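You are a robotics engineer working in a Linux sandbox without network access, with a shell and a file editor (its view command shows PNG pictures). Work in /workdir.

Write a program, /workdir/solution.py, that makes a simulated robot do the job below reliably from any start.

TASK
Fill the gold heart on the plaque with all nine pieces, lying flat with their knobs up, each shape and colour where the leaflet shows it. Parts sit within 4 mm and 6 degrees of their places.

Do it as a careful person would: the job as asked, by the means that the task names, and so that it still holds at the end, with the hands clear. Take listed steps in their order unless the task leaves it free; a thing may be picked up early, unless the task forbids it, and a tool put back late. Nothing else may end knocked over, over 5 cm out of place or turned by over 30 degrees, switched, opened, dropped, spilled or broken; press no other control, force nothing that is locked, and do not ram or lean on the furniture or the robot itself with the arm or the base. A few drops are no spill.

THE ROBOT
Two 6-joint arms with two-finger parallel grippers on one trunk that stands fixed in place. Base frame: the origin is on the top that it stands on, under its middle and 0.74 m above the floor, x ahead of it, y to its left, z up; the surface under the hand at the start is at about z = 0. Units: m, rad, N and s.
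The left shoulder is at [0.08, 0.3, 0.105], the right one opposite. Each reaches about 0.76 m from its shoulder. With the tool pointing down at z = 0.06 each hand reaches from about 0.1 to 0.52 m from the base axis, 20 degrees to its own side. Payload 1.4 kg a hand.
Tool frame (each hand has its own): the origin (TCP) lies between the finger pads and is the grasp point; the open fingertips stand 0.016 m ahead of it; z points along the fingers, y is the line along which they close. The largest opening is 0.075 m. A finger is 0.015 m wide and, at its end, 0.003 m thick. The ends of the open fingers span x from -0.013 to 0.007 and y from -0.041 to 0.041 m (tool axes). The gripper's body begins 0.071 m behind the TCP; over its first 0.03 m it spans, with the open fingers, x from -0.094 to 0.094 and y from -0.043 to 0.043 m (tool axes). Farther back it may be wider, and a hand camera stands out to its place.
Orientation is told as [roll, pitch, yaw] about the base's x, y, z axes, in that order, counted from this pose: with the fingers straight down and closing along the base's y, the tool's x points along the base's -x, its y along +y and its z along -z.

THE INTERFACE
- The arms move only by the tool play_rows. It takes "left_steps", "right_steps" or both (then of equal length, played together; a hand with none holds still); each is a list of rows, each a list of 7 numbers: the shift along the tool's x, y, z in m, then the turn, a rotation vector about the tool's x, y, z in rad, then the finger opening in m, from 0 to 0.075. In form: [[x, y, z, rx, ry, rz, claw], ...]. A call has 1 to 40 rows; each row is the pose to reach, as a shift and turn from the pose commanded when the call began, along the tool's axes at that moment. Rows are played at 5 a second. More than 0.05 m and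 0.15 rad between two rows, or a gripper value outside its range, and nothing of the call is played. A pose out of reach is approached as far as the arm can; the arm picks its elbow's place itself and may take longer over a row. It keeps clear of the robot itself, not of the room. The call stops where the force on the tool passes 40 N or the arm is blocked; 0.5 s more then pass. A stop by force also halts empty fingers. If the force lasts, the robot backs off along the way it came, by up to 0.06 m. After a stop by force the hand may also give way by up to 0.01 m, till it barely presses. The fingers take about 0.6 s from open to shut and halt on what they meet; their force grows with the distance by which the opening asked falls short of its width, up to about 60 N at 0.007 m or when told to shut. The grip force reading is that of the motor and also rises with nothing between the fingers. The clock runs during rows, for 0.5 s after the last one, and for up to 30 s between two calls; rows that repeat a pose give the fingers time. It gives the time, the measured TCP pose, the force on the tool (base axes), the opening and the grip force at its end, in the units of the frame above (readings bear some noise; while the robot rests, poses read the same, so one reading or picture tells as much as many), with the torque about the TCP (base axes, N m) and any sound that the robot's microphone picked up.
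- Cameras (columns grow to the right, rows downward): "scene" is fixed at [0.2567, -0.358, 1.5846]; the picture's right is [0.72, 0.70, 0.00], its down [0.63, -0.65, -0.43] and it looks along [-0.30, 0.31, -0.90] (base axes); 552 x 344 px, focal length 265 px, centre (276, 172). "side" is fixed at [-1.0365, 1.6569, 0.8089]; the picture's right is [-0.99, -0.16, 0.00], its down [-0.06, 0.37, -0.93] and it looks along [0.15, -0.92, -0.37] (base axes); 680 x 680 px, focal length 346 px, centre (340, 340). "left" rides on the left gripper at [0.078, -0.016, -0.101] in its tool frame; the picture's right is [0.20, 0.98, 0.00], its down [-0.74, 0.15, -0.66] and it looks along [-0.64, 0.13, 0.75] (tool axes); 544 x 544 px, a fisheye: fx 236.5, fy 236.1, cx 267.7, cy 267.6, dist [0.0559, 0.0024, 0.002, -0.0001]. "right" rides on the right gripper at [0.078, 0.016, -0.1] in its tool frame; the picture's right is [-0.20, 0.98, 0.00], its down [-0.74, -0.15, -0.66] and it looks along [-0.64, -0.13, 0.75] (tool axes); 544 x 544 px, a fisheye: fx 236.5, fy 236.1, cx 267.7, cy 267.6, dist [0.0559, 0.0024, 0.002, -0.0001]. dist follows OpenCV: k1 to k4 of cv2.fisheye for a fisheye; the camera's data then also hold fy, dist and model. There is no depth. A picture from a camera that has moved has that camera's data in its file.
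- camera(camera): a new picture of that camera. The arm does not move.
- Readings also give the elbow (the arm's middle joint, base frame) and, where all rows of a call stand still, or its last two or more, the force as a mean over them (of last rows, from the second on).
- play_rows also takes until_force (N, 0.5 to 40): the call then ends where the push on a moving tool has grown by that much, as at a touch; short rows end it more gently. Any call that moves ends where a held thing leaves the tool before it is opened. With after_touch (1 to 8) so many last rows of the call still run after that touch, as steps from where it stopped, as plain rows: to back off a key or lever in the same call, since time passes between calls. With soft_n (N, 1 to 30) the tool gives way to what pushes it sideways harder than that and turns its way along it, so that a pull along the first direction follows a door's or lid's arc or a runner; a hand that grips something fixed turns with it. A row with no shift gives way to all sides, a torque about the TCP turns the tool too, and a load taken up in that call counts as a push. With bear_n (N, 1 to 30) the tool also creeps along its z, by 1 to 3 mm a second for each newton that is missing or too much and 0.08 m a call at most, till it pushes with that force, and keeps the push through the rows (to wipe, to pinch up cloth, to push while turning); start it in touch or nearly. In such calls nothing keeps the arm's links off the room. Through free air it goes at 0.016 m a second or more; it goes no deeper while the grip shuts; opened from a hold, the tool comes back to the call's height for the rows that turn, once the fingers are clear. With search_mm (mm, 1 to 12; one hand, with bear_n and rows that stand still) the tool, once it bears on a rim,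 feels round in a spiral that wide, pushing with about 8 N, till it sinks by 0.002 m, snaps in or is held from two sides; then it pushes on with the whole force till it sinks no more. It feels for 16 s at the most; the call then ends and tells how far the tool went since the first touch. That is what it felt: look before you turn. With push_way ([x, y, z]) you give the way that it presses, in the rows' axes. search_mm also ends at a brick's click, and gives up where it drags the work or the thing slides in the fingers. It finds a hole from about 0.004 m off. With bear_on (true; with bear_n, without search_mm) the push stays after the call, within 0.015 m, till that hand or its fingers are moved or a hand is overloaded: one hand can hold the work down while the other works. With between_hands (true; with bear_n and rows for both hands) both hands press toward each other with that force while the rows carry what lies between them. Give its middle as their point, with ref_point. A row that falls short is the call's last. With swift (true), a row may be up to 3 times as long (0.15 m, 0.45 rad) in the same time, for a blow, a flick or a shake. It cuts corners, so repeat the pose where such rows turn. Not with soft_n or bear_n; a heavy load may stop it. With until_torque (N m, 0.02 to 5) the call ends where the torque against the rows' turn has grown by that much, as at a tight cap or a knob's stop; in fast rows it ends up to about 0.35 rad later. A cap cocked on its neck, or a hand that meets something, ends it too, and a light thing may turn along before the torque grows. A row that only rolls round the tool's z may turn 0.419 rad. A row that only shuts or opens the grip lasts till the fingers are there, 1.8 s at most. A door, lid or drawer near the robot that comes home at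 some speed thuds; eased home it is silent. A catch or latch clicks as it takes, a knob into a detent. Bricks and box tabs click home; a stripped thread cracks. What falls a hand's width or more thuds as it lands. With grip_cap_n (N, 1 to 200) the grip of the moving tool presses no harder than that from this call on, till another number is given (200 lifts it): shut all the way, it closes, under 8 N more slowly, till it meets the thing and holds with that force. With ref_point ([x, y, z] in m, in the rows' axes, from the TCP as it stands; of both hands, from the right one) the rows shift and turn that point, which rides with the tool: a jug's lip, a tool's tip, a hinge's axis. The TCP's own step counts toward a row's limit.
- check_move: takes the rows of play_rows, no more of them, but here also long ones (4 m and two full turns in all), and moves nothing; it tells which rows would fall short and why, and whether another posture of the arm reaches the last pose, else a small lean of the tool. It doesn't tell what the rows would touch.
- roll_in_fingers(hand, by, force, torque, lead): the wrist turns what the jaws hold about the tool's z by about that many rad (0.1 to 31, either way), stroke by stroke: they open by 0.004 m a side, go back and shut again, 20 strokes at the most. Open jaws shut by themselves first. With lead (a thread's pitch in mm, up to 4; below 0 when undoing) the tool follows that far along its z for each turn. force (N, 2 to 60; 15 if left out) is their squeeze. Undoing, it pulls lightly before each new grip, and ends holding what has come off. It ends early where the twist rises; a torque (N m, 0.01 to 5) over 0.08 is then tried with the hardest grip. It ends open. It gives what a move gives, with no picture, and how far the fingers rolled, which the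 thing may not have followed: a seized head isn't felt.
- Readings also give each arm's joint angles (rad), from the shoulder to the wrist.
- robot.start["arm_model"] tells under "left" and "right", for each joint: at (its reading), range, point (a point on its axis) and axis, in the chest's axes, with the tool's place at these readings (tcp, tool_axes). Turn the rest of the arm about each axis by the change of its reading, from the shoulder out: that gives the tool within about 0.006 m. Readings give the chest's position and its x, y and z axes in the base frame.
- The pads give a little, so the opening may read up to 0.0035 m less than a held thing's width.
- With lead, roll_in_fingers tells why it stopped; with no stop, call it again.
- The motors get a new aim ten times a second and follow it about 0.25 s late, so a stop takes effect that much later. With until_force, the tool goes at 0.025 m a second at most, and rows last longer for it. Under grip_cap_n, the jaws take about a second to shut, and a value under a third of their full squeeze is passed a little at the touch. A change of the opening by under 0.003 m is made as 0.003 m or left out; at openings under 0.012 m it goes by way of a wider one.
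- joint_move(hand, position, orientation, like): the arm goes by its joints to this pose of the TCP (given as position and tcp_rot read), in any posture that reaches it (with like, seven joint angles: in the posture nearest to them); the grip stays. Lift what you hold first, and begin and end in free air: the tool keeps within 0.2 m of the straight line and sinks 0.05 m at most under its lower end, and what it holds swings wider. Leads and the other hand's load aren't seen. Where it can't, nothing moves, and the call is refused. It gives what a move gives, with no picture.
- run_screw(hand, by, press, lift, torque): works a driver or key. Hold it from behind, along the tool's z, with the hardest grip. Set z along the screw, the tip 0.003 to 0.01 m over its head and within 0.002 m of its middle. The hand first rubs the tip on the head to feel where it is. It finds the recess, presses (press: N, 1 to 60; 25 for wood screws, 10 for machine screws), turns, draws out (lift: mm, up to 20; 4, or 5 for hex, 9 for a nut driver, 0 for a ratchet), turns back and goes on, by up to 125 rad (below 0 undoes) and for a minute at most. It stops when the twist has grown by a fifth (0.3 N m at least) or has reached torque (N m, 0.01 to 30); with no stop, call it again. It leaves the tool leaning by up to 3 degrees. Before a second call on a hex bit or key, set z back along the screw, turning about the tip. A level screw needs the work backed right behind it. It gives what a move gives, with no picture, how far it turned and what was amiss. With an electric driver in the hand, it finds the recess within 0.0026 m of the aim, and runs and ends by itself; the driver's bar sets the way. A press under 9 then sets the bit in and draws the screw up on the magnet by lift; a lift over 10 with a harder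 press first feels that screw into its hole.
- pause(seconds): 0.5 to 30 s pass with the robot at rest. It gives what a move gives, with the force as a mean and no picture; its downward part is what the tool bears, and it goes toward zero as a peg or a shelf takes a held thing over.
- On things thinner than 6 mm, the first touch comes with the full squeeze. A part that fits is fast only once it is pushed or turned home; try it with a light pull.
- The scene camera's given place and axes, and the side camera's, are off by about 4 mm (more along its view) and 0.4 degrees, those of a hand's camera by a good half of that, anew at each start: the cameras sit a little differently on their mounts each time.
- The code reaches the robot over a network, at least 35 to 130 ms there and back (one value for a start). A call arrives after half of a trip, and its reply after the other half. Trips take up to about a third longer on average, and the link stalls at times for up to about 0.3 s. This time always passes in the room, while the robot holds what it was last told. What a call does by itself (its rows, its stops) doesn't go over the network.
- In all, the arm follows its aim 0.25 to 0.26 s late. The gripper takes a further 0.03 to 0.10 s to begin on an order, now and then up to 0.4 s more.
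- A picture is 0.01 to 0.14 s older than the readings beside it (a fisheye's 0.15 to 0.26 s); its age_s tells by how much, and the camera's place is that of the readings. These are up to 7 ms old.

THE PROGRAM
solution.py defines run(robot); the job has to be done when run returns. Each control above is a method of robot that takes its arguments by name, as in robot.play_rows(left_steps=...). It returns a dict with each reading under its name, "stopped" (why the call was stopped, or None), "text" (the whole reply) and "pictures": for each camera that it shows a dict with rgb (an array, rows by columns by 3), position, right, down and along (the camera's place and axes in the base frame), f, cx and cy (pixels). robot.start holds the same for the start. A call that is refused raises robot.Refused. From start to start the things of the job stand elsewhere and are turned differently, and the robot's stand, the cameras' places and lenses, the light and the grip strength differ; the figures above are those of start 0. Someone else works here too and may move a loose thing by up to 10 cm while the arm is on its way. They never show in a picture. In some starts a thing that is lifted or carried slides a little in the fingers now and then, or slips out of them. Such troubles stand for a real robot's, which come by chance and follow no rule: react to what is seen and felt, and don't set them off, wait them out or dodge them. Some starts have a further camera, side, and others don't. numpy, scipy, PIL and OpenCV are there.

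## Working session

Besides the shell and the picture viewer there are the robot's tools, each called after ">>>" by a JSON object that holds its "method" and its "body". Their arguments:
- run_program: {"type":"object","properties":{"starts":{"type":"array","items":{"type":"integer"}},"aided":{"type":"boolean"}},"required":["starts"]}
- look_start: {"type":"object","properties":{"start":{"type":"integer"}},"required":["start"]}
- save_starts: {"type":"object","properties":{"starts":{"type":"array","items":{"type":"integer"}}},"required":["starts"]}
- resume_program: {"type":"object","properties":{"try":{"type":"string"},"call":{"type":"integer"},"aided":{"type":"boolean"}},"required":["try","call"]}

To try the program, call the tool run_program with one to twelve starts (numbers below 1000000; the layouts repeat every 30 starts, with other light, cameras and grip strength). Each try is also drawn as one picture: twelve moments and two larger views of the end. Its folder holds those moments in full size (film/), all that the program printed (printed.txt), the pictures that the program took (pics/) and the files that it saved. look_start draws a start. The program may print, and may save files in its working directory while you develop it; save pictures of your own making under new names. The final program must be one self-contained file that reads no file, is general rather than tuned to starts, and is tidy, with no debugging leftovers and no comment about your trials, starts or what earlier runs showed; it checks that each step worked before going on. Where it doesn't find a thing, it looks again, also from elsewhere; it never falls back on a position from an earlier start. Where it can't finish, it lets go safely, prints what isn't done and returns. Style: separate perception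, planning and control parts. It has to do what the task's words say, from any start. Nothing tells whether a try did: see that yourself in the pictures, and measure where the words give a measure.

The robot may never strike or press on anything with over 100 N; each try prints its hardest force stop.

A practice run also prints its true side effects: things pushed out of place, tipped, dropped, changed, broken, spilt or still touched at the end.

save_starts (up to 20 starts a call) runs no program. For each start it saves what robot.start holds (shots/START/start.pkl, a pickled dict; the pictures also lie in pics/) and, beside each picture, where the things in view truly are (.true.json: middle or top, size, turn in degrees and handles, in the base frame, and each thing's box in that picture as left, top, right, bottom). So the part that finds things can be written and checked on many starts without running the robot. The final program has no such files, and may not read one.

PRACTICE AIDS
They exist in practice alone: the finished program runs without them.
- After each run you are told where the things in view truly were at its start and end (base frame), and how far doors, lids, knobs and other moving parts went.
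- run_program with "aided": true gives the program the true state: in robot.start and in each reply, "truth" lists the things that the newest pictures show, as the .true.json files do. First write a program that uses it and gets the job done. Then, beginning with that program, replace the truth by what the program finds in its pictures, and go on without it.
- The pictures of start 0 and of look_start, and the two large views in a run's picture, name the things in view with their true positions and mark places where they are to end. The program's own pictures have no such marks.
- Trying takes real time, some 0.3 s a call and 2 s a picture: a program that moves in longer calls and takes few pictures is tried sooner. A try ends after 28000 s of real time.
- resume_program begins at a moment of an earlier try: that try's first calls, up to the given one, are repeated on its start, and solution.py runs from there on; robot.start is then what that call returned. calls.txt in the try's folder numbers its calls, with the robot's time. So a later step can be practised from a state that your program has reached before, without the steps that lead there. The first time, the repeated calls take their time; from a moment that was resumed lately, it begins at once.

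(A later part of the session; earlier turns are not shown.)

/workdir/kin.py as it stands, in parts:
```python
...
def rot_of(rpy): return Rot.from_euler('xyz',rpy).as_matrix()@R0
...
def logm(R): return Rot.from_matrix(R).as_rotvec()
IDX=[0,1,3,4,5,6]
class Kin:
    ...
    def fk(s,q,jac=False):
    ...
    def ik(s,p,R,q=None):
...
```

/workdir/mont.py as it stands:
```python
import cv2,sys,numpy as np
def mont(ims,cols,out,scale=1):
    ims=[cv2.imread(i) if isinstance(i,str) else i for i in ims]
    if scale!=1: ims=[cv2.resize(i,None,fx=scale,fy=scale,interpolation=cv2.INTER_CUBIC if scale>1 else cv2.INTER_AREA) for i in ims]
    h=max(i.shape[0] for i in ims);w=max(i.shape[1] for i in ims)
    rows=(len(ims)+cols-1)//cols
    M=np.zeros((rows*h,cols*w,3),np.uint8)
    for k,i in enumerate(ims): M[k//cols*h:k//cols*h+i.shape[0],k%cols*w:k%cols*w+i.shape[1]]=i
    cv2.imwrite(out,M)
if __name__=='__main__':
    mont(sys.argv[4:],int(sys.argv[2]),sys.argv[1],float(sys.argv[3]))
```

```bash
cd /workdir; cat > an.py <<'E'
import pickle,sys
from kin import *
from mont import mont
np.set_printoptions(precision=1,suppress=True,linewidth=200)
out,log,n0,st=pickle.load(open('runs/005_start24/out.pkl','rb'))
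k=Kin(st,'left')
qp=None
for i,(p,R,r) in enumerate(log):
    q=np.array(r['left_joint angles'])[IDX];qc=k.ik(p,R,q)
    pm,Rm=np.array(r['left_position']),rot_of(r['left_tcp_rot'])
    pf,Rf=k.fk(q)
    print(i,'q',q*1000,'err',(q-qc)*1000 if qc is not None else None,'dp',(pm-p)*1000,'fk',(pf-pm)*1000)
mont([o['pic']['rgb'][...,::-1] for o in out[:12]],4,'v/a.png',0.75)
E
python3 an.py
```

```text
0 q [ 524.  585. 1018. 1524. 1553.   14.] err [-112.2 -182.5  319.9 -152.   -17.9   13.8] dp [ 1.1 46.6 -3.6] fk [ 0.2 -0.2 -0.2]
1 q [ 525.  562. 1260. 1346. 1553.   16.] err [-111.2  -87.6  198.5  -84.6  -17.9   15.8] dp [  0.9  45.3 -13.3] fk [-0.  -0.5 -0.2]
2 q [ 525.  559. 1400. 1194. 1553.   16.] err [-111.2  -86.9  173.7  -75.5  -17.9   15.8] dp [ 1.2 44.7 -7.7] fk [-0.2  0.1 -0.5]
3 q [ 389.  454. 1576. 1126. 1560.  668.] err [-114.7  -68.4  154.6  -71.9  -10.9    0.3] dp [ -1.3  43.9 -11.9] fk [ 0.1 -0.2 -0.2]
4 q [ 304.  260. 1831. 1061. 1560. 1386.] err [-120.8  -71.8  135.4  -53.2  -10.9   -2.8] dp [-4.4 42.7 -9.5] fk [ 0.  -0.   0.1]
5 q [ 213.  248. 1620. 1279. 1564. 1318.] err [-129.5  -87.1  168.3  -75.8   -6.9   11.4] dp [ -5.5  45.4 -13.4] fk [ 0.2 -0.  -0.1]
6 q [ 380.  321. 1477. 1119. 1742.  675.] err [-125.4 -116.9  182.6  -52.3  -13.3   27.6] dp [-8.5 54.1 -5.5] fk [0.5 0.4 0.1]
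7 q [ 522.  314. 1595.  843. 1592.   37.] err [-114.2  -81.   139.   -47.7   21.    36.8] dp [ 6.9 54.5 -8.1] fk [ 0.3 -0.4  0.4]
8 q [ 663.  419. 1587. 1119. 1560. -621.] err [-105.7 -103.6  165.9  -79.   -10.9   46.2] dp [ 2.2 43.1 -3.9] fk [-0.   0.2 -0.1]
9 q [  750.   281.  1801.  1073.  1559. -1330.] err [-97.7 -51.1 105.8 -41.3 -11.9  58.2] dp [ 3.  39.7 -9.7] fk [ 0.4 -0.1  0.1]
10 q [  838.   274.  1592.  1290.  1557. -1272.] err [-92.  -61.5 140.8 -65.  -13.9  34. ] dp [  6.4  36.9 -15. ] fk [-0.1 -0.1 -0.5]
11 q [ 714.  508. 1218. 1403. 1559. -607.] err [ -98.3 -130.1  217.8 -100.3  -11.9   16.6] dp [ 5.3 43.  -3.9] fk [-0.  -0.2 -0.1]
12 q [ 525.  649. 1222. 1525. 1573.    7.] err [-111.2 -141.   224.2 -128.8    2.2    6.8] dp [ 4.8 41.3 -1.2] fk [ 0.5  0.2 -0.2]
13 q [ 525.  396. 1562. 1201. 1569.   16.] err [-111.2  -72.7  139.8  -49.8   -1.9   15.7] dp [-0.2 42.9 -7.9] fk [ 0.5  0.2 -0.1]
14 q [ 529.  396. 1562. 1197. 1569.   16.] err [-115.2  -72.7  139.8  -53.8   -1.9   15.7] dp [ 2.  43.8 -8.2] fk [ 0.2 -0.1  0. ]
15 q [ 539.  396. 1562. 1196. 1567.   17.] err [-113.2  -72.7  139.8  -54.8   -3.9   16.7] dp [ 1.9 43.1 -8.2] fk [ 0.2 -0.4 -0. ]
16 q [ 546.  396. 1562. 1196. 1567.   21.] err [-114.2  -72.7  139.8  -54.8   -3.9   20.7] dp [ 2.3 43.2 -8.3] fk [ 0.3 -0.4  0.1]
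17 q [ 555.  396. 1564. 1196. 1567.   21.] err [-113.2  -72.7  141.8  -54.8   -3.9   20.7] dp [ 2.2 43.  -8.4] fk [ 0.1 -0.2 -0.2]
18 q [ 553.  396. 1564. 1194. 1567.   21.] err [-107.2  -72.7  141.8  -56.8   -3.9   20.7] dp [ 1.5 40.8 -8.3] fk [-0.2  0.1 -0.4]
19 q [ 550.  396. 1564. 1194. 1567.   21.] err [-102.2  -72.7  141.8  -56.8   -3.9   20.7] dp [ 0.3 39.4 -8.5] fk [-0.2  0.1 -0.2]
20 q [ 539.  396. 1566. 1192. 1569.   21.] err [-105.2  -72.7  143.8  -58.8   -1.9   20.7] dp [ 0.5 40.2 -8.8] fk [-0.   0.5 -0.4]
21 q [ 532.  396. 1567. 1190. 1569.   21.] err [-104.2  -72.7  144.8  -60.8   -1.9   20.7] dp [-0.2 40.2 -9.3] fk [ 0.3  0.1 -0.2]
22 q [ 522.  396. 1567. 1190. 1569.   21.] err [-106.2  -72.7  144.8  -60.8   -1.9   20.7] dp [-0.2 41.1 -9.2] fk [ 0.4 -0.2 -0.3]
23 q [ 513.  396. 1567. 1190. 1569.   21.] err [-107.2  -72.7  144.8  -60.8   -1.9   20.7] dp [-0.3 41.4 -9.2] fk [ 0.2 -0.2 -0.3]
24 q [ 504.  396. 1566. 1190. 1569.   21.] err [-108.2  -72.7  143.8  -60.8   -1.9   20.7] dp [-0.6 41.3 -9.4] fk [0.6 0.1 0.1]
25 q [ 497.  396. 1566. 1190. 1569.   21.] err [-107.2  -72.7  143.8  -60.8   -1.9   20.7] dp [-0.8 40.9 -9.3] fk [ 0.4  0.2 -0. ]
26 q [ 522.  396. 1567. 1190. 1569.   21.] err [-114.2  -72.7  144.8  -60.8   -1.9   20.7] dp [ 1.4 43.5 -9.2] fk [ 0.4 -0.4 -0.3]
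27 q [ 522.  396. 1569. 1185. 1569.   21.] err [-114.2  -80.7  146.8  -65.8   -1.9   20.7] dp [ 2.1 42.5 -7.2] fk [ 0.4  0.2 -0.4]
28 q [ 522.  396. 1569. 1185. 1569.   21.] err [-114.2  -88.7  146.8  -65.8   -1.9   20.7] dp [ 2.3 42.3 -4.8] fk [ 0.4  0.2 -0.2]
29 q [ 524.  396. 1569. 1185. 1569.   21.] err [-112.2  -96.7  146.8  -65.8   -1.9   20.7] dp [ 2.4 42.1 -2.3] fk [ 0.2 -0.3 -0.1]
30 q [ 522.  396. 1569. 1185. 1569.   21.] err [-114.2 -104.7  146.8  -65.8   -1.9   20.7] dp [ 2.7 42.   0.2] fk [0.4 0.2 0. ]
31 q [ 524.  396. 1569. 1185. 1569.   21.] err [-112.2  -96.7  146.8  -65.8   -1.9   20.7] dp [ 2.3 42.1 -2.5] fk [ 0.3 -0.3  0.1]
32 q [ 522.  396. 1569. 1185. 1567.   21.] err [-114.2  -88.7  146.8  -65.8   -3.9   20.7] dp [ 2.2 42.3 -5. ] fk [ 0.4 -0.1  0. ]
33 q [ 522.  396. 1571. 1185. 1569.   21.] err [-114.2  -80.7  148.8  -65.8   -1.9   20.7] dp [ 1.9 42.5 -7.6] fk [ 0.1  0.5 -0.4]
34 q [ 522.  394. 1571. 1183. 1569.   21.] err [-114.2  -74.7  148.8  -67.8   -1.9   20.7] dp [  1.7  42.6 -10.1] fk [0.6 0.2 0.1]
35 q [ 522.  394. 1571. 1185. 1569.   21.] err [-114.2  -66.7  148.8  -65.8   -1.9   20.7] dp [  1.3  42.8 -12.6] fk [0.4 0.4 0. ]
36 q [ 522.  389. 1571. 1183. 1567.   21.] err [-114.2  -63.7  148.8  -67.8   -3.9   20.7] dp [  1.7  42.8 -13.8] fk [ 0.3 -0.2  0.1]
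37 q [ 522.  384. 1571. 1183. 1567.   21.] err [-114.2  -60.7  148.8  -67.8   -3.9   20.7] dp [  1.6  42.7 -14.6] fk [ 0.4 -0.  -0.2]
38 q [ 522.  375. 1571. 1183. 1567.   21.] err [-114.2  -61.7  148.8  -67.8   -3.9   20.7] dp [  1.9  42.8 -15. ] fk [ 0.3 -0.2  0.3]
39 q [ 522.  374. 1571. 1183. 1569.   21.] err [-114.2  -94.7  148.8  -67.8   -1.9   20.7] dp [ 2.4 42.5 -3.4] fk [ 0.5 -0.  -0.5]
40 q [ 522.  374. 1574. 1183. 1567.   21.] err [-114.2  -94.7  143.8  -67.8   -3.9   20.7] dp [ 3.5 41.7 -2.5] fk [ 0.2 -0.3 -0.4]
41 q [ 524.  374. 1580. 1183. 1569.   21.] err [-112.2  -94.7  141.8  -67.8   -1.9   20.7] dp [ 3.8 41.1 -2.1] fk [-0.  -0.4 -0.4]
42 q [ 524.  374. 1587. 1183. 1569.   21.] err [-112.2  -94.7  140.8  -67.8   -1.9   20.7] dp [ 3.5 41.1 -2.1] fk [ 0.3 -0.7 -0.2]
43 q [ 524.  374. 1593. 1183. 1569.   21.] err [-112.2  -94.7  138.8  -67.8   -1.9   20.7] dp [ 3.7 40.4 -1.8] fk [ 0.4 -0.4 -0.2]
44 q [ 524.  374. 1593. 1183. 1569.   21.] err [-112.2  -94.7  146.8  -67.8   -1.9   20.7] dp [ 2.  41.7 -3.5] fk [ 0.4 -0.4 -0.1]
45 q [ 522.  374. 1593. 1185. 1567.   21.] err [-114.2  -94.7  154.8  -65.8   -3.9   20.7] dp [ 0.3 42.9 -5. ] fk [ 0.1  0.1 -0.1]
46 q [ 524.  374. 1593. 1185. 1569.   21.] err [-112.2  -94.7  162.8  -65.8   -1.9   20.7] dp [-1.3 44.1 -6.6] fk [-0.1 -0.1 -0.1]
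47 q [ 524.  374. 1593. 1183. 1569.   21.] err [-112.2  -94.7  170.8  -67.8   -1.9   20.7] dp [-2.9 45.1 -8.2] fk [ 0.2 -0.1 -0.3]
48 q [ 524.  374. 1585. 1183. 1569.   21.] err [-112.2  -94.7  170.8  -67.8   -1.9   20.7] dp [-2.7 45.2 -8.1] fk [ 0.2 -0.1 -0.4]
49 q [ 524.  374. 1581. 1183. 1567.   21.] err [-112.2  -94.7  174.8  -67.8   -3.9   20.7] dp [-3.6 46.  -9.3] fk [ 0.3 -0.5 -0.1]
50 q [ 524.  374. 1569. 1183. 1567.   21.] err [-112.2  -94.7  170.8  -67.8   -3.9   20.7] dp [-2.4 45.7 -8.7] fk [ 0.3 -0.6  0.1]
51 q [ 524.  374. 1566. 1183. 1569.   21.] err [-112.2  -94.7  175.8  -67.8   -1.9   20.7] dp [-3.  46.3 -9.3] fk [ 0.1 -0.2 -0.4]
52 q [ 524.  374. 1566. 1183. 1569.   21.] err [-112.2  -94.7  143.8  -67.8   -1.9   20.7] dp [ 3.6 41.5 -2.6] fk [ 0.1 -0.3 -0.3]
53 q [ 524.  374. 1567. 1194. 1569.   21.] err [-112.2  -94.7  144.8  -76.8   -1.9   20.7] dp [ 5.  40.  -3.6] fk [ 0.1 -0.2  0.1]
54 q [ 524.  374. 1567. 1211. 1569.   21.] err [-112.2  -94.7  144.8  -79.8   -1.9   20.7] dp [ 5.  39.4 -3.9] fk [ 0.4 -0.3  0. ]
55 q [ 524.  374. 1567. 1234. 1569.   21.] err [-112.2  -94.7  144.8  -76.8   -1.9   20.7] dp [ 4.  39.1 -4.1] fk [ 0.4 -0.1  0.2]
56 q [ 524.  374. 1569. 1250. 1569.   21.] err [-112.2  -94.7  146.8  -80.8   -1.9   20.7] dp [ 4.5 38.6 -4.2] fk [-0.1 -0.2 -0.4]
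57 q [ 524.  374. 1567. 1251. 1569.   21.] err [-112.2  -94.7  144.8  -59.8   -1.9   20.7] dp [ 0.5 41.3 -3.1] fk [ 0.4 -0.3  0.2]
58 q [ 524.  374. 1569. 1234. 1569.   21.] err [-112.2  -94.7  146.8  -56.8   -1.9   20.7] dp [ 0.1 42.  -2.9] fk [ 0.   0.1 -0.3]
59 q [ 524.  374. 1569. 1213. 1569.   21.] err [-112.2  -94.7  146.8  -57.8   -1.9   20.7] dp [ 0.8 42.3 -3.1] fk [-0.1  0.1 -0. ]
60 q [ 524.  374. 1569. 1192. 1569.   21.] err [-112.2  -94.7  146.8  -58.8   -1.9   20.7] dp [ 0.8 42.7 -2.9] fk [ 0.3  0.  -0.2]
61 q [ 524.  375. 1569. 1180. 1567.   21.] err [-112.2  -93.7  146.8  -50.8   -3.9   20.7] dp [ 0.  43.9 -2.5] fk [-0.4  0.  -0.6]
62 q [ 524.  374. 1569. 1150. 1567.   21.] err [-112.2  -94.7  146.8  -60.8   -3.9   20.7] dp [ 1.8 43.3 -3. ] fk [ 0.2 -0.2 -0.1]
63 q [ 525.  375. 1569. 1138. 1569.   23.] err [-111.2  -93.7  146.8  -52.8   -1.9   22.7] dp [ 0.6 44.3 -2.8] fk [-0.1  0.2 -0.4]
64 q [ 524.  374. 1569. 1115. 1567.   23.] err [-112.2  -94.7  146.8  -55.8   -3.9   22.7] dp [ 1.1 44.7 -2.7] fk [ 0.4 -0.1 -0.2]
65 q [ 524.  375. 1569. 1164. 1567.   21.] err [-112.2  -93.7  146.8  -86.8   -3.9   20.7] dp [ 6.9 39.5 -4.2] fk [-0.1 -0.4 -0.3]
66 q [ 524.  374. 1569. 1176. 1574.   21.] err [-112.2  -94.7  146.8  -74.8  -16.9   20.7] dp [ 2.4 39.  -3.7] fk [ 0.5 -0.2 -0.1]
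67 q [ 525.  374. 1569. 1176. 1592.   21.] err [-111.2  -94.7  146.8  -74.8  -18.9   20.7] dp [ 1.5 39.  -4. ] fk [ 0.7 -0.5  0.1]
68 q [ 524.  374. 1571. 1176. 1613.   21.] err [-112.2  -94.7  148.8  -74.8  -17.9   20.7] dp [ 1.7 39.1 -4. ] fk [ 0.1  0.3 -0.4]
69 q [ 524.  374. 1571. 1178. 1632.   21.] err [-112.2  -94.7  148.8  -72.8  -18.9   20.7] dp [ 0.8 39.7 -4.2] fk [ 0.1 -0.  -0.2]
70 q [ 524.  374. 1571. 1178. 1632.   21.] err [-112.2  -94.7  148.8  -72.8    1.1   20.7] dp [ 2.7 42.4 -4. ] fk [ 0.2 -0.  -0.2]
71 q [ 524.  374. 1571. 1178. 1621.   21.] err [-112.2  -94.7  148.8  -72.8   10.1   20.7] dp [ 3.5 43.6 -3.9] fk [ 0.4 -0.1 -0.2]
72 q [ 524.  375. 1571. 1180. 1602.   21.] err [-112.2  -93.7  148.8  -70.8   11.1   20.7] dp [ 4.1 43.4 -3.8] fk [-0.2  0.2 -0.5]
73 q [ 525.  374. 1571. 1180. 1588.   21.] err [-111.2  -94.7  148.8  -70.8   17.1   20.7] dp [ 4.6 43.9 -3.9] fk [-0.   0.1 -0.2]
74 q [ 524.  375. 1571. 1180. 1560.   21.] err [-112.2  -93.7  148.8  -70.8    9.1   20.7] dp [ 4.6 43.1 -4. ] fk [-0.2 -0.1 -0.3]
75 q [ 525.  375. 1571. 1180. 1546.   21.] err [-111.2  -93.7  148.8  -70.8   15.1   20.7] dp [ 5.2 43.3 -4.2] fk [-0.1 -0.  -0.2]
76 q [ 524.  375. 1571. 1180. 1524.   21.] err [-112.2  -93.7  148.8  -70.8   13.1   20.7] dp [ 5.2 43.1 -4. ] fk [ 0.1  0.  -0.4]
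77 q [ 524.  375. 1571. 1180. 1503.   21.] err [-112.2  -93.7  148.8  -70.8   12.1   20.7] dp [ 5.2 43.1 -4.2] fk [ 0.4 -0.3 -0.2]
78 q [ 524.  374. 1573. 1178. 1545.   21.] err [-112.2  -94.7  150.8  -72.8  -25.9   20.7] dp [ 0.6 38.2 -4.5] fk [ 0.5 -0.1  0. ]
79 q [ 524.  375. 1574. 1180. 1552.   30.] err [-112.2  -93.7  151.8  -70.8  -18.9    9.7] dp [ 1.4 39.9 -4.5] fk [-0.1  0.  -0.4]
80 q [ 524.  375. 1574. 1180. 1553.   51.] err [-112.2  -93.7  151.8  -70.8  -17.9   10.7] dp [ 1.9 40.  -4.7] fk [-0.4 -0.1 -0.2]
81 q [ 524.  375. 1574. 1180. 1555.   70.] err [-112.2  -93.7  151.8  -70.8  -15.9    9.7] dp [ 2.  40.4 -4.7] fk [-0.2 -0.1 -0.2]
82 q [ 524.  375. 1574. 1180. 1557.   91.] err [-112.2  -93.7  151.8  -70.8  -13.9   10.7] dp [ 2.1 40.2 -4.7] fk [-0.1  0.2 -0.2]
83 q [ 525.  375. 1574. 1180. 1557.   93.] err [-111.2  -93.7  151.8  -70.8  -13.9   32.7] dp [ 1.4 39.3 -4.7] fk [-0.1  0.1 -0.2]
84 q [ 524.  375. 1574. 1180. 1559.   79.] err [-112.2  -93.7  151.8  -70.8  -11.9   38.7] dp [ 1.1 39.3 -4.8] fk [ 0.3  0.4 -0.1]
85 q [ 524.  375. 1574. 1180. 1559.   59.] err [-112.2  -93.7  151.8  -70.8  -11.9   38.7] dp [ 1.2 39.8 -4.8] fk [ 0.1 -0.  -0.2]
86 q [ 524.  375. 1574. 1178. 1559.   35.] err [-112.2  -93.7  151.8  -72.8  -11.9   34.7] dp [ 1.2 40.  -4.8] fk [ 0.5 -0.2 -0.2]
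87 q [ 525.  375. 1574. 1180. 1560.   19.] err [-111.2  -93.7  151.8  -70.8  -10.9   38.7] dp [ 0.9 39.8 -4.8] fk [ 0.2 -0.  -0.2]
88 q [ 524.  375. 1574. 1178. 1559.   -2.] err [-112.2  -93.7  151.8  -72.8  -11.9   37.7] dp [ 1.  40.2 -4.9] fk [ 0.4 -0.4 -0.2]
89 q [ 524.  375. 1574. 1180. 1559.  -21.] err [-112.2  -93.7  151.8  -70.8  -11.9   38.7] dp [ 1. 40. -5.] fk [-0.1  0.1  0. ]
90 q [ 524.  375. 1574. 1180. 1560.  -40.] err [-112.2  -93.7  151.8  -70.8  -10.9   39.7] dp [ 0.6 40.4 -5. ] fk [ 0.2 -0.1 -0. ]
91 q [ 524.  375. 1576. 1178. 1559.    0.] err [-112.2  -93.7  153.8  -72.8  -11.9   -0.3] dp [ 1.9 41.5 -5. ] fk [ 0.1 -0.1 -0.5]
```

View /workdir/v/a.png

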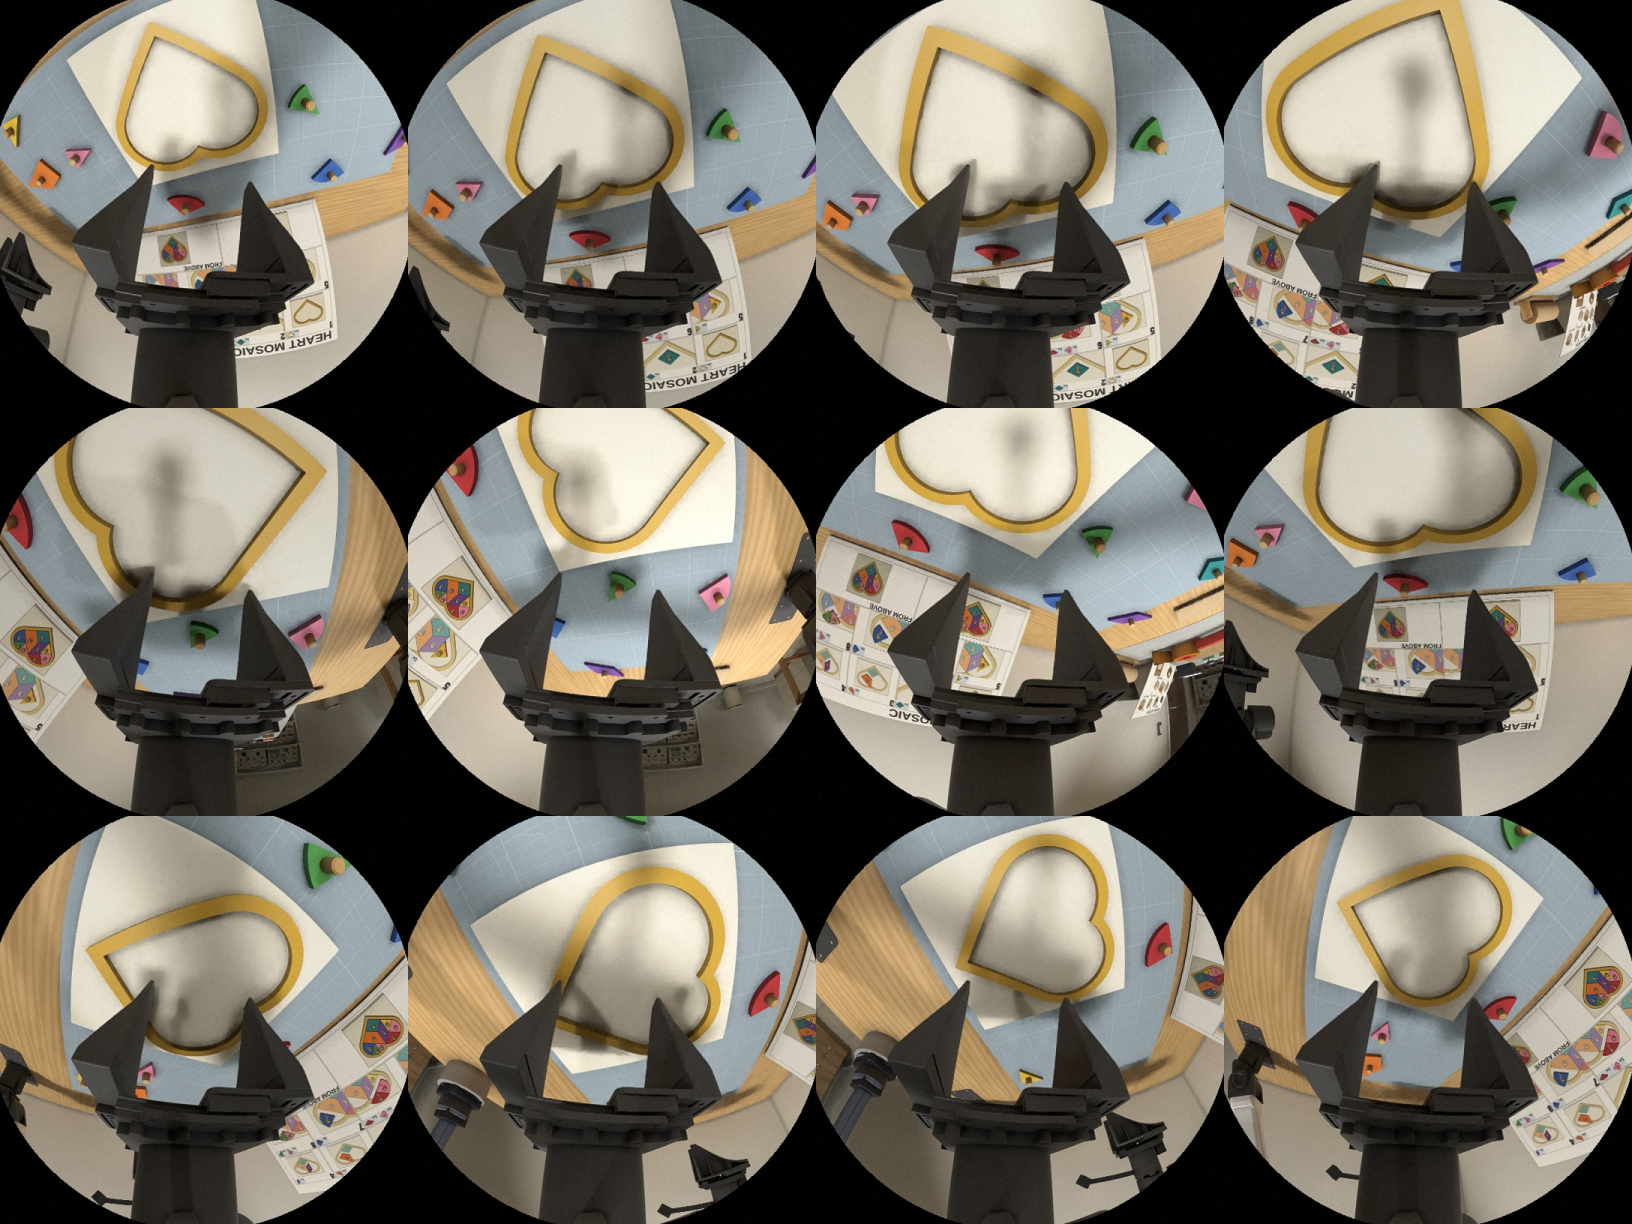

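```bash
cd /workdir; cat > an.py <<'E'
import pickle,sys,cv2
from kin import *
from mont import mont
out,log,n0,st=pickle.load(open('runs/005_start24/out.pkl','rb'))
print(log[0][2])
def crop(i,x,y,s=100):
    return cv2.resize(out[i]['pic']['rgb'][y:y+s,x:x+s,::-1],(500,500),interpolation=cv2.INTER_CUBIC)
mont([crop(4,350,30),crop(4,100,110),crop(2,400,130),crop(8,380,20),crop(3,450,130,94),crop(2,190,290)],3,'v/a.png')
E
python3 an.py
```

```text
{'stopped': None, 'time_s': 1.8, 'left_position': [0.3803, 0.1109, 0.1364], 'left_tcp_rot': [-0.018, -0.014, -0.509], 'left_contact_force': [-4.9, 3.5, -2.2], 'left_ft_torque': [-0.05, -0.02, 0.01], 'left_gripper_width': 0.075, 'left_grip_force': 0.0, 'left_joint angles': [0.524, 0.585, 0.0, 1.018, 1.524, 1.553, 0.014], 'left_elbow': [0.204, 0.217, 0.3252], 'left hand out of reach, approached as far as the arm can': 'row 5 (row 5: joint 4 at its end (1 is at the shoulder); short by 0.01 m and 0.035 rad)', 'right_position': [0.3983, -0.2943, 0.1216], 'right_tcp_rot': [0.011, 0.019, -0.005], 'right_contact_force': [-0.6, -0.2, -0.6], 'right_ft_torque': [0.02, 0.02, 0.01], 'right_gripper_width': 0.075, 'right_grip_force': 0.1, 'right_joint angles': [0.01, 0.452, 0.0, 1.285, 1.424, 1.56, 0.014], 'right_elbow': [0.1951, -0.2989, 0.3418], "left joints allow a turn about the tool's z of": [2.094, -2.094], 'chest position': [0.0002, -0.0, 0.1049], 'chest axes': [[1.0, 0.0, 0.0], [0.0, 1.0, 0.0], [0.0, 0.0, 1.0]]}
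```

View /workdir/v/a.png

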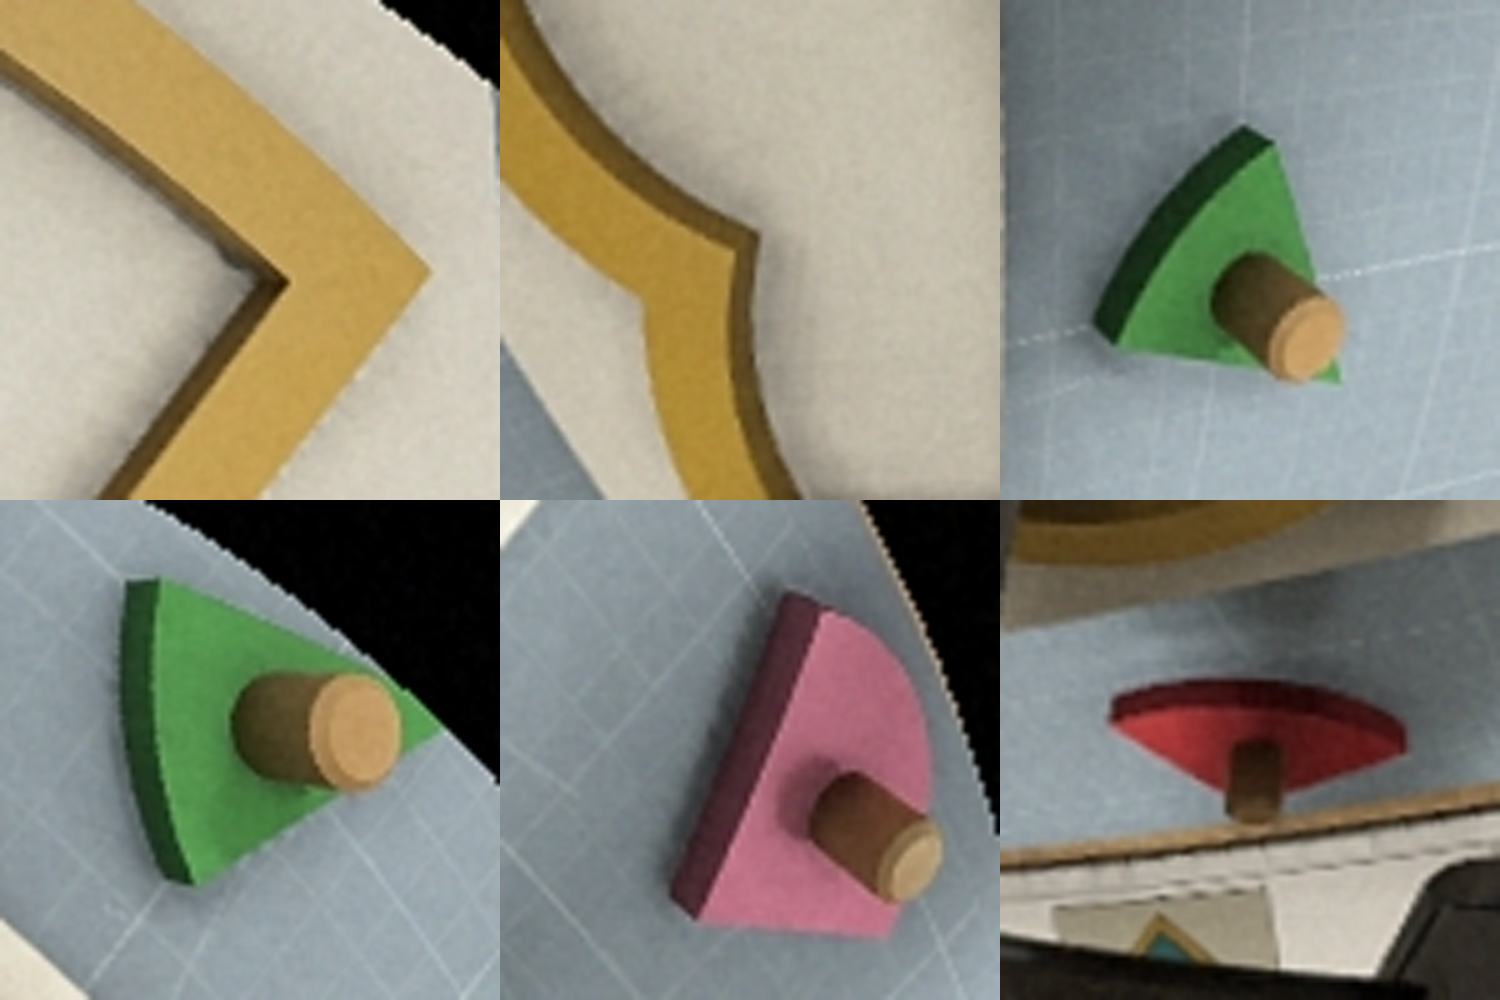

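```bash
cd /workdir; cat > body.py <<'E'
import pickle,time
class Arm:
    def __init__(s,robot,side):
        s.robot=robot;s.side=side;s.r=robot.start;s.k=Kin(robot.start,side)
        s.p,s.R=s.meas();s.w=0.075;s.log=[];s.qc=s.k.q0.copy()
        s.base=s.k.pt[0]
    def meas(s): return np.array(s.r[s.side+'_position']),rot_of(s.r[s.side+'_tcp_rot'])
    def ok(s,p,R):
        q=s.k.ik(p,R,s.qc)
        if q is None: q=s.k.ik(p,R)
        if q is None or (q<s.k.lim[:,0]+0.04).any() or (q>s.k.lim[:,1]-0.04).any() or q[2]<0.3: return None
        return q
    def goq(s,q,w=None,hold=1):
        w=s.w if w is None else w
        n=1
        while True:
            P=[s.k.fk(s.qc+(q-s.qc)*k/n) for k in range(n+1)]
            if all(np.linalg.norm(a[0]-b[0])<0.04 and np.linalg.norm(logm(a[1].T@b[1]))<0.13 for a,b in zip(P,P[1:])): break
            n+=1
        P=P[1:]+[P[-1]]*hold
        rows=[[*map(float,s.R.T@(p-s.p)),*map(float,logm(s.R.T@R)),w] for p,R in P]
        s.r=s.robot.play_rows(**{s.side+'_steps':rows})
        s.p,s.R=P[-1];s.w=w;s.qc=q
        s.log.append((q,{k:v for k,v in s.r.items() if k not in('truth','pictures','text')}))
        for k,v in s.r.items():
            if 'reach' in k or (k=='stopped' and v): print(k,v)
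    def look(s,tag):
        c=s.robot.camera(camera=s.side)
        return dict(pic=c['pictures'][s.side],truth=c.get('truth'),r=s.log[-1][1],side=s.side,tag=tag,qc=s.qc,w=s.w)
def run(robot):
    A={k:Arm(robot,k) for k in('left','right')}
    tr={t['name']:t for t in robot.start['truth']}
    pc=np.array(tr['heart plaque']['centre'])
    out=[]
    rng=np.random.default_rng(0)
    for side,L in A.items():
        az=np.arctan2(pc[1]-L.base[1],pc[0]-0.06)
        n=0
        for _ in range(500):
            yaw=rng.uniform(-1.7,1.7);pitch=rng.uniform(-0.45,0.05);z=rng.uniform(0.075,0.12)
            d=np.array([np.cos(az+yaw),np.sin(az+yaw),0])
            p=np.r_[pc[:2]+rng.uniform(-0.04,0.04,2),z]+0.02*d
            q=L.ok(p,rot_of([0,pitch,az+yaw]))
            if q is None: continue
            L.goq(q,w=[0.075,0.03,0.013][n%3]);out.append(L.look('plaque'));n+=1
            if n==14: break
        for name,t in tr.items():
            if 'piece' not in name: continue
            c=np.array(t['centre'])
            if (c[1]>pc[1])!=(side=='left'): continue
            az=np.arctan2(c[1]-L.base[1],c[0]-0.06);n=0
            for _ in range(300):
                yaw=[-1.3,0,1.3,0.6][n]+rng.uniform(-0.3,0.3);pitch=rng.uniform(-0.45,0.05);z=rng.uniform(0.075,0.09)
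                d=np.array([np.cos(az+yaw),np.sin(az+yaw),0])
                p=np.r_[c[:2],z]+rng.uniform(0,0.04)*d*(c[0]<0.45)
                q=L.ok(p,rot_of([0,pitch,az+yaw]))
                if q is None: continue
                L.goq(q,w=0.04);out.append(L.look(name));n+=1
                if n==3: break
        L.goq(L.k.q0)
    pickle.dump((out,{k:a.log for k,a in A.items()},robot.start),open('out.pkl','wb'))
E
cat kin.py body.py > solution.py
```

```text
(no output)
```

>>> {"method": "run_program", "body": {"starts": [24,28,14], "aided": true}}

```text
start 24: the program ran to its end; ended at 172 s after 106 calls; force stops 0; side effects: none; picture: runs/006_start24/film.png
truly, at the start (base frame, m): heart plaque middle [0.339, 0.094, 0.019], turned -90.0 degrees; teal square piece middle [0.267, 0.438, 0.021], turned -80.0 degrees; orange long piece middle [0.346, -0.201, 0.021], turned 153.0 degrees; purple slanted piece middle [0.46, 0.465, 0.021], turned -117.0 degrees; yellow triangle piece middle [0.247, -0.182, 0.021], turned 33.0 degrees; red quarter piece middle [0.511, 0.034, 0.021], turned 62.0 degrees; pink quarter piece middle [0.248, 0.28, 0.021], turned -13.0 degrees; blue quarter piece middle [0.505, 0.296, 0.021], turned 0.0 degrees; green wedge piece middle [0.375, 0.247, 0.021], turned 161.0 degrees; pink wedge piece middle [0.359, -0.087, 0.021], turned 158.0 degrees; heart mosaic project board middle [0.384, 0.094, 0.005], turned -90.0 degrees; cardboard base middle [0.264, 0.586, 0.005], turned 92.0 degrees; heart mosaic leaflet middle [0.676, 0.072, 0.133], turned -91.0 degrees; caddy shell middle [0.412, 0.094, -0.261], turned -90.0 degrees; desk caddy project board middle [0.372, 0.094, -0.28], turned -90.0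 degrees
truly, at the end (base frame, m): heart plaque middle [0.339, 0.094, 0.019], turned -90.0 degrees; teal square piece middle [0.267, 0.438, 0.021], turned -80.0 degrees; orange long piece middle [0.346, -0.201, 0.021], turned 153.0 degrees; purple slanted piece middle [0.46, 0.465, 0.021], turned -117.0 degrees; yellow triangle piece middle [0.247, -0.182, 0.021], turned 33.0 degrees; red quarter piece middle [0.511, 0.034, 0.021], turned 62.0 degrees; pink quarter piece middle [0.248, 0.28, 0.021], turned -13.0 degrees; blue quarter piece middle [0.505, 0.296, 0.021], turned 0.0 degrees; green wedge piece middle [0.375, 0.247, 0.021], turned 161.0 degrees; pink wedge piece middle [0.359, -0.087, 0.021], turned 158.0 degrees; heart mosaic project board middle [0.384, 0.094, 0.005], turned -90.0 degrees; cardboard base middle [0.264, 0.586, 0.005], turned 92.0 degrees; heart mosaic leaflet middle [0.676, 0.072, 0.133], turned -91.0 degrees; caddy shell middle [0.412, 0.094, -0.261], turned -90.0 degrees; desk caddy project board middle [0.372, 0.094, -0.28], turned -90.0 degrees

start 28: the program ran to its end; ended at 187 s after 112 calls; force stops 0; side effects: none; picture: runs/006_start28/film.png
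truly, at the start (base frame, m): heart plaque middle [0.289, 0.044, 0.019], turned -90.0 degrees; teal square piece middle [0.259, 0.344, 0.021], turned -70.0 degrees; orange long piece middle [0.476, -0.261, 0.021], turned -128.0 degrees; purple slanted piece middle [0.433, 0.341, 0.021], turned 136.0 degrees; yellow triangle piece middle [0.171, -0.139, 0.021], turned -132.0 degrees; red quarter piece middle [0.463, -0.054, 0.021], turned -133.0 degrees; pink quarter piece middle [0.223, 0.229, 0.021], turned 19.0 degrees; blue quarter piece middle [0.448, 0.168, 0.021], turned -113.0 degrees; green wedge piece middle [0.439, 0.245, 0.021], turned -18.0 degrees; pink wedge piece middle [0.481, 0.063, 0.021], turned -16.0 degrees; cardboard base middle [0.406, 0.531, 0.005], turned 85.0 degrees; heart mosaic project board middle [0.334, 0.044, 0.005], turned -90.0 degrees; heart mosaic leaflet middle [0.619, 0.044, 0.133], turned -90.0 degrees
truly, at the end (base frame, m): heart plaque middle [0.289, 0.044, 0.019], turned -90.0 degrees; teal square piece middle [0.259, 0.344, 0.021], turned -70.0 degrees; orange long piece middle [0.476, -0.261, 0.021], turned -128.0 degrees; purple slanted piece middle [0.433, 0.341, 0.021], turned 136.0 degrees; yellow triangle piece middle [0.171, -0.139, 0.021], turned -132.0 degrees; red quarter piece middle [0.463, -0.054, 0.021], turned -133.0 degrees; pink quarter piece middle [0.223, 0.229, 0.021], turned 19.0 degrees; blue quarter piece middle [0.448, 0.168, 0.021], turned -113.0 degrees; green wedge piece middle [0.439, 0.245, 0.021], turned -18.0 degrees; pink wedge piece middle [0.481, 0.063, 0.021], turned -16.0 degrees; cardboard base middle [0.406, 0.531, 0.005], turned 85.0 degrees; heart mosaic project board middle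 [0.334, 0.044, 0.005], turned -90.0 degrees; heart mosaic leaflet middle [0.619, 0.044, 0.133], turned -90.0 degrees

start 14: the program ran to its end; ended at 183 s after 112 calls; force stops 0; side effects: none; picture: runs/006_start14/film.png
truly, at the start (base frame, m): heart plaque middle [0.339, -0.006, 0.019], turned -90.0 degrees; teal square piece middle [0.291, 0.38, 0.02], turned 67.0 degrees; orange long piece middle [0.509, -0.292, 0.021], turned -101.0 degrees; purple slanted piece middle [0.473, 0.31, 0.021], turned -80.0 degrees; yellow triangle piece middle [0.252, -0.17, 0.021], turned -30.0 degrees; red quarter piece middle [0.421, -0.168, 0.021], turned -120.0 degrees; pink quarter piece middle [0.254, 0.164, 0.021], turned -106.0 degrees; blue quarter piece middle [0.501, 0.094, 0.021], turned -154.0 degrees; green wedge piece middle [0.505, 0.181, 0.021], turned 69.0 degrees; pink wedge piece middle [0.5, -0.135, 0.021], turned 35.0 degrees; cardboard base middle [0.32, 0.484, 0.005], turned 109.0 degrees; heart mosaic project board middle [0.384, -0.006, 0.005], turned -90.0 degrees; heart mosaic leaflet middle [0.669, -0.006, 0.133], turned -90.0 degrees
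truly, at the end (base frame, m): heart plaque middle [0.339, -0.006, 0.019], turned -90.0 degrees; teal square piece middle [0.291, 0.38, 0.02], turned 67.0 degrees; orange long piece middle [0.509, -0.292, 0.021], turned -101.0 degrees; purple slanted piece middle [0.473, 0.31, 0.021], turned -80.0 degrees; yellow triangle piece middle [0.252, -0.17, 0.021], turned -30.0 degrees; red quarter piece middle [0.421, -0.168, 0.021], turned -120.0 degrees; pink quarter piece middle [0.254, 0.164, 0.021], turned -106.0 degrees; blue quarter piece middle [0.501, 0.094, 0.021], turned -154.0 degrees; green wedge piece middle [0.505, 0.181, 0.021], turned 69.0 degrees; pink wedge piece middle [0.5, -0.135, 0.021], turned 35.0 degrees; cardboard base middle [0.32, 0.484, 0.005], turned 109.0 degrees; heart mosaic project board middle [0.384, -0.006, 0.005], turned -90.0 degrees; heart mosaic leaflet middle [0.669, -0.006, 0.133], turned -90.0 degrees
```

```bash
cd /workdir; cat > an.py <<'E'
import pickle,sys,cv2
from kin import *
from mont import mont
out,log,st=pickle.load(open('runs/006_start28/out.pkl','rb'))
print([(i,o['tag'][:8],o['side'][0]) for i,o in enumerate(out)])
ims=[out[i]['pic']['rgb'][...,::-1] for i in (0,1,2,14,20,30)]
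mont(ims,3,'v/a.png',1)
E
python3 an.py
```

```text
[(0, 'plaque', 'l'), (1, 'plaque', 'l'), (2, 'plaque', 'l'), (3, 'plaque', 'l'), (4, 'plaque', 'l'), (5, 'plaque', 'l'), (6, 'plaque', 'l'), (7, 'plaque', 'l'), (8, 'plaque', 'l'), (9, 'plaque', 'l'), (10, 'plaque', 'l'), (11, 'plaque', 'l'), (12, 'plaque', 'l'), (13, 'plaque', 'l'), (14, 'teal squ', 'l'), (15, 'teal squ', 'l'), (16, 'teal squ', 'l'), (17, 'purple s', 'l'), (18, 'purple s', 'l'), (19, 'purple s', 'l'), (20, 'pink qua', 'l'), (21, 'pink qua', 'l'), (22, 'pink qua', 'l'), (23, 'blue qua', 'l'), (24, 'blue qua', 'l'), (25, 'blue qua', 'l'), (26, 'green we', 'l'), (27, 'green we', 'l'), (28, 'green we', 'l'), (29, 'pink wed', 'l'), (30, 'pink wed', 'l'), (31, 'pink wed', 'l'), (32, 'plaque', 'r'), (33, 'plaque', 'r'), (34, 'plaque', 'r'), (35, 'plaque', 'r'), (36, 'plaque', 'r'), (37, 'plaque', 'r'), (38, 'plaque', 'r'), (39, 'plaque', 'r'), (40, 'plaque', 'r'), (41, 'plaque', 'r'), (42, 'plaque', 'r'), (43, 'plaque', 'r'), (44, 'plaque', 'r'), (45, 'plaque', 'r'), (46, 'orange l', 'r'), (47, 'orange l', 'r'), (48, 'orange l', 'r'), (49, 'yellow t', 'r'), (50, 'yellow t', 'r'), (51, 'yellow t', 'r'), (52, 'red quar', 'r'), (53, 'red quar', 'r'), (54, 'red quar', 'r')]
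```

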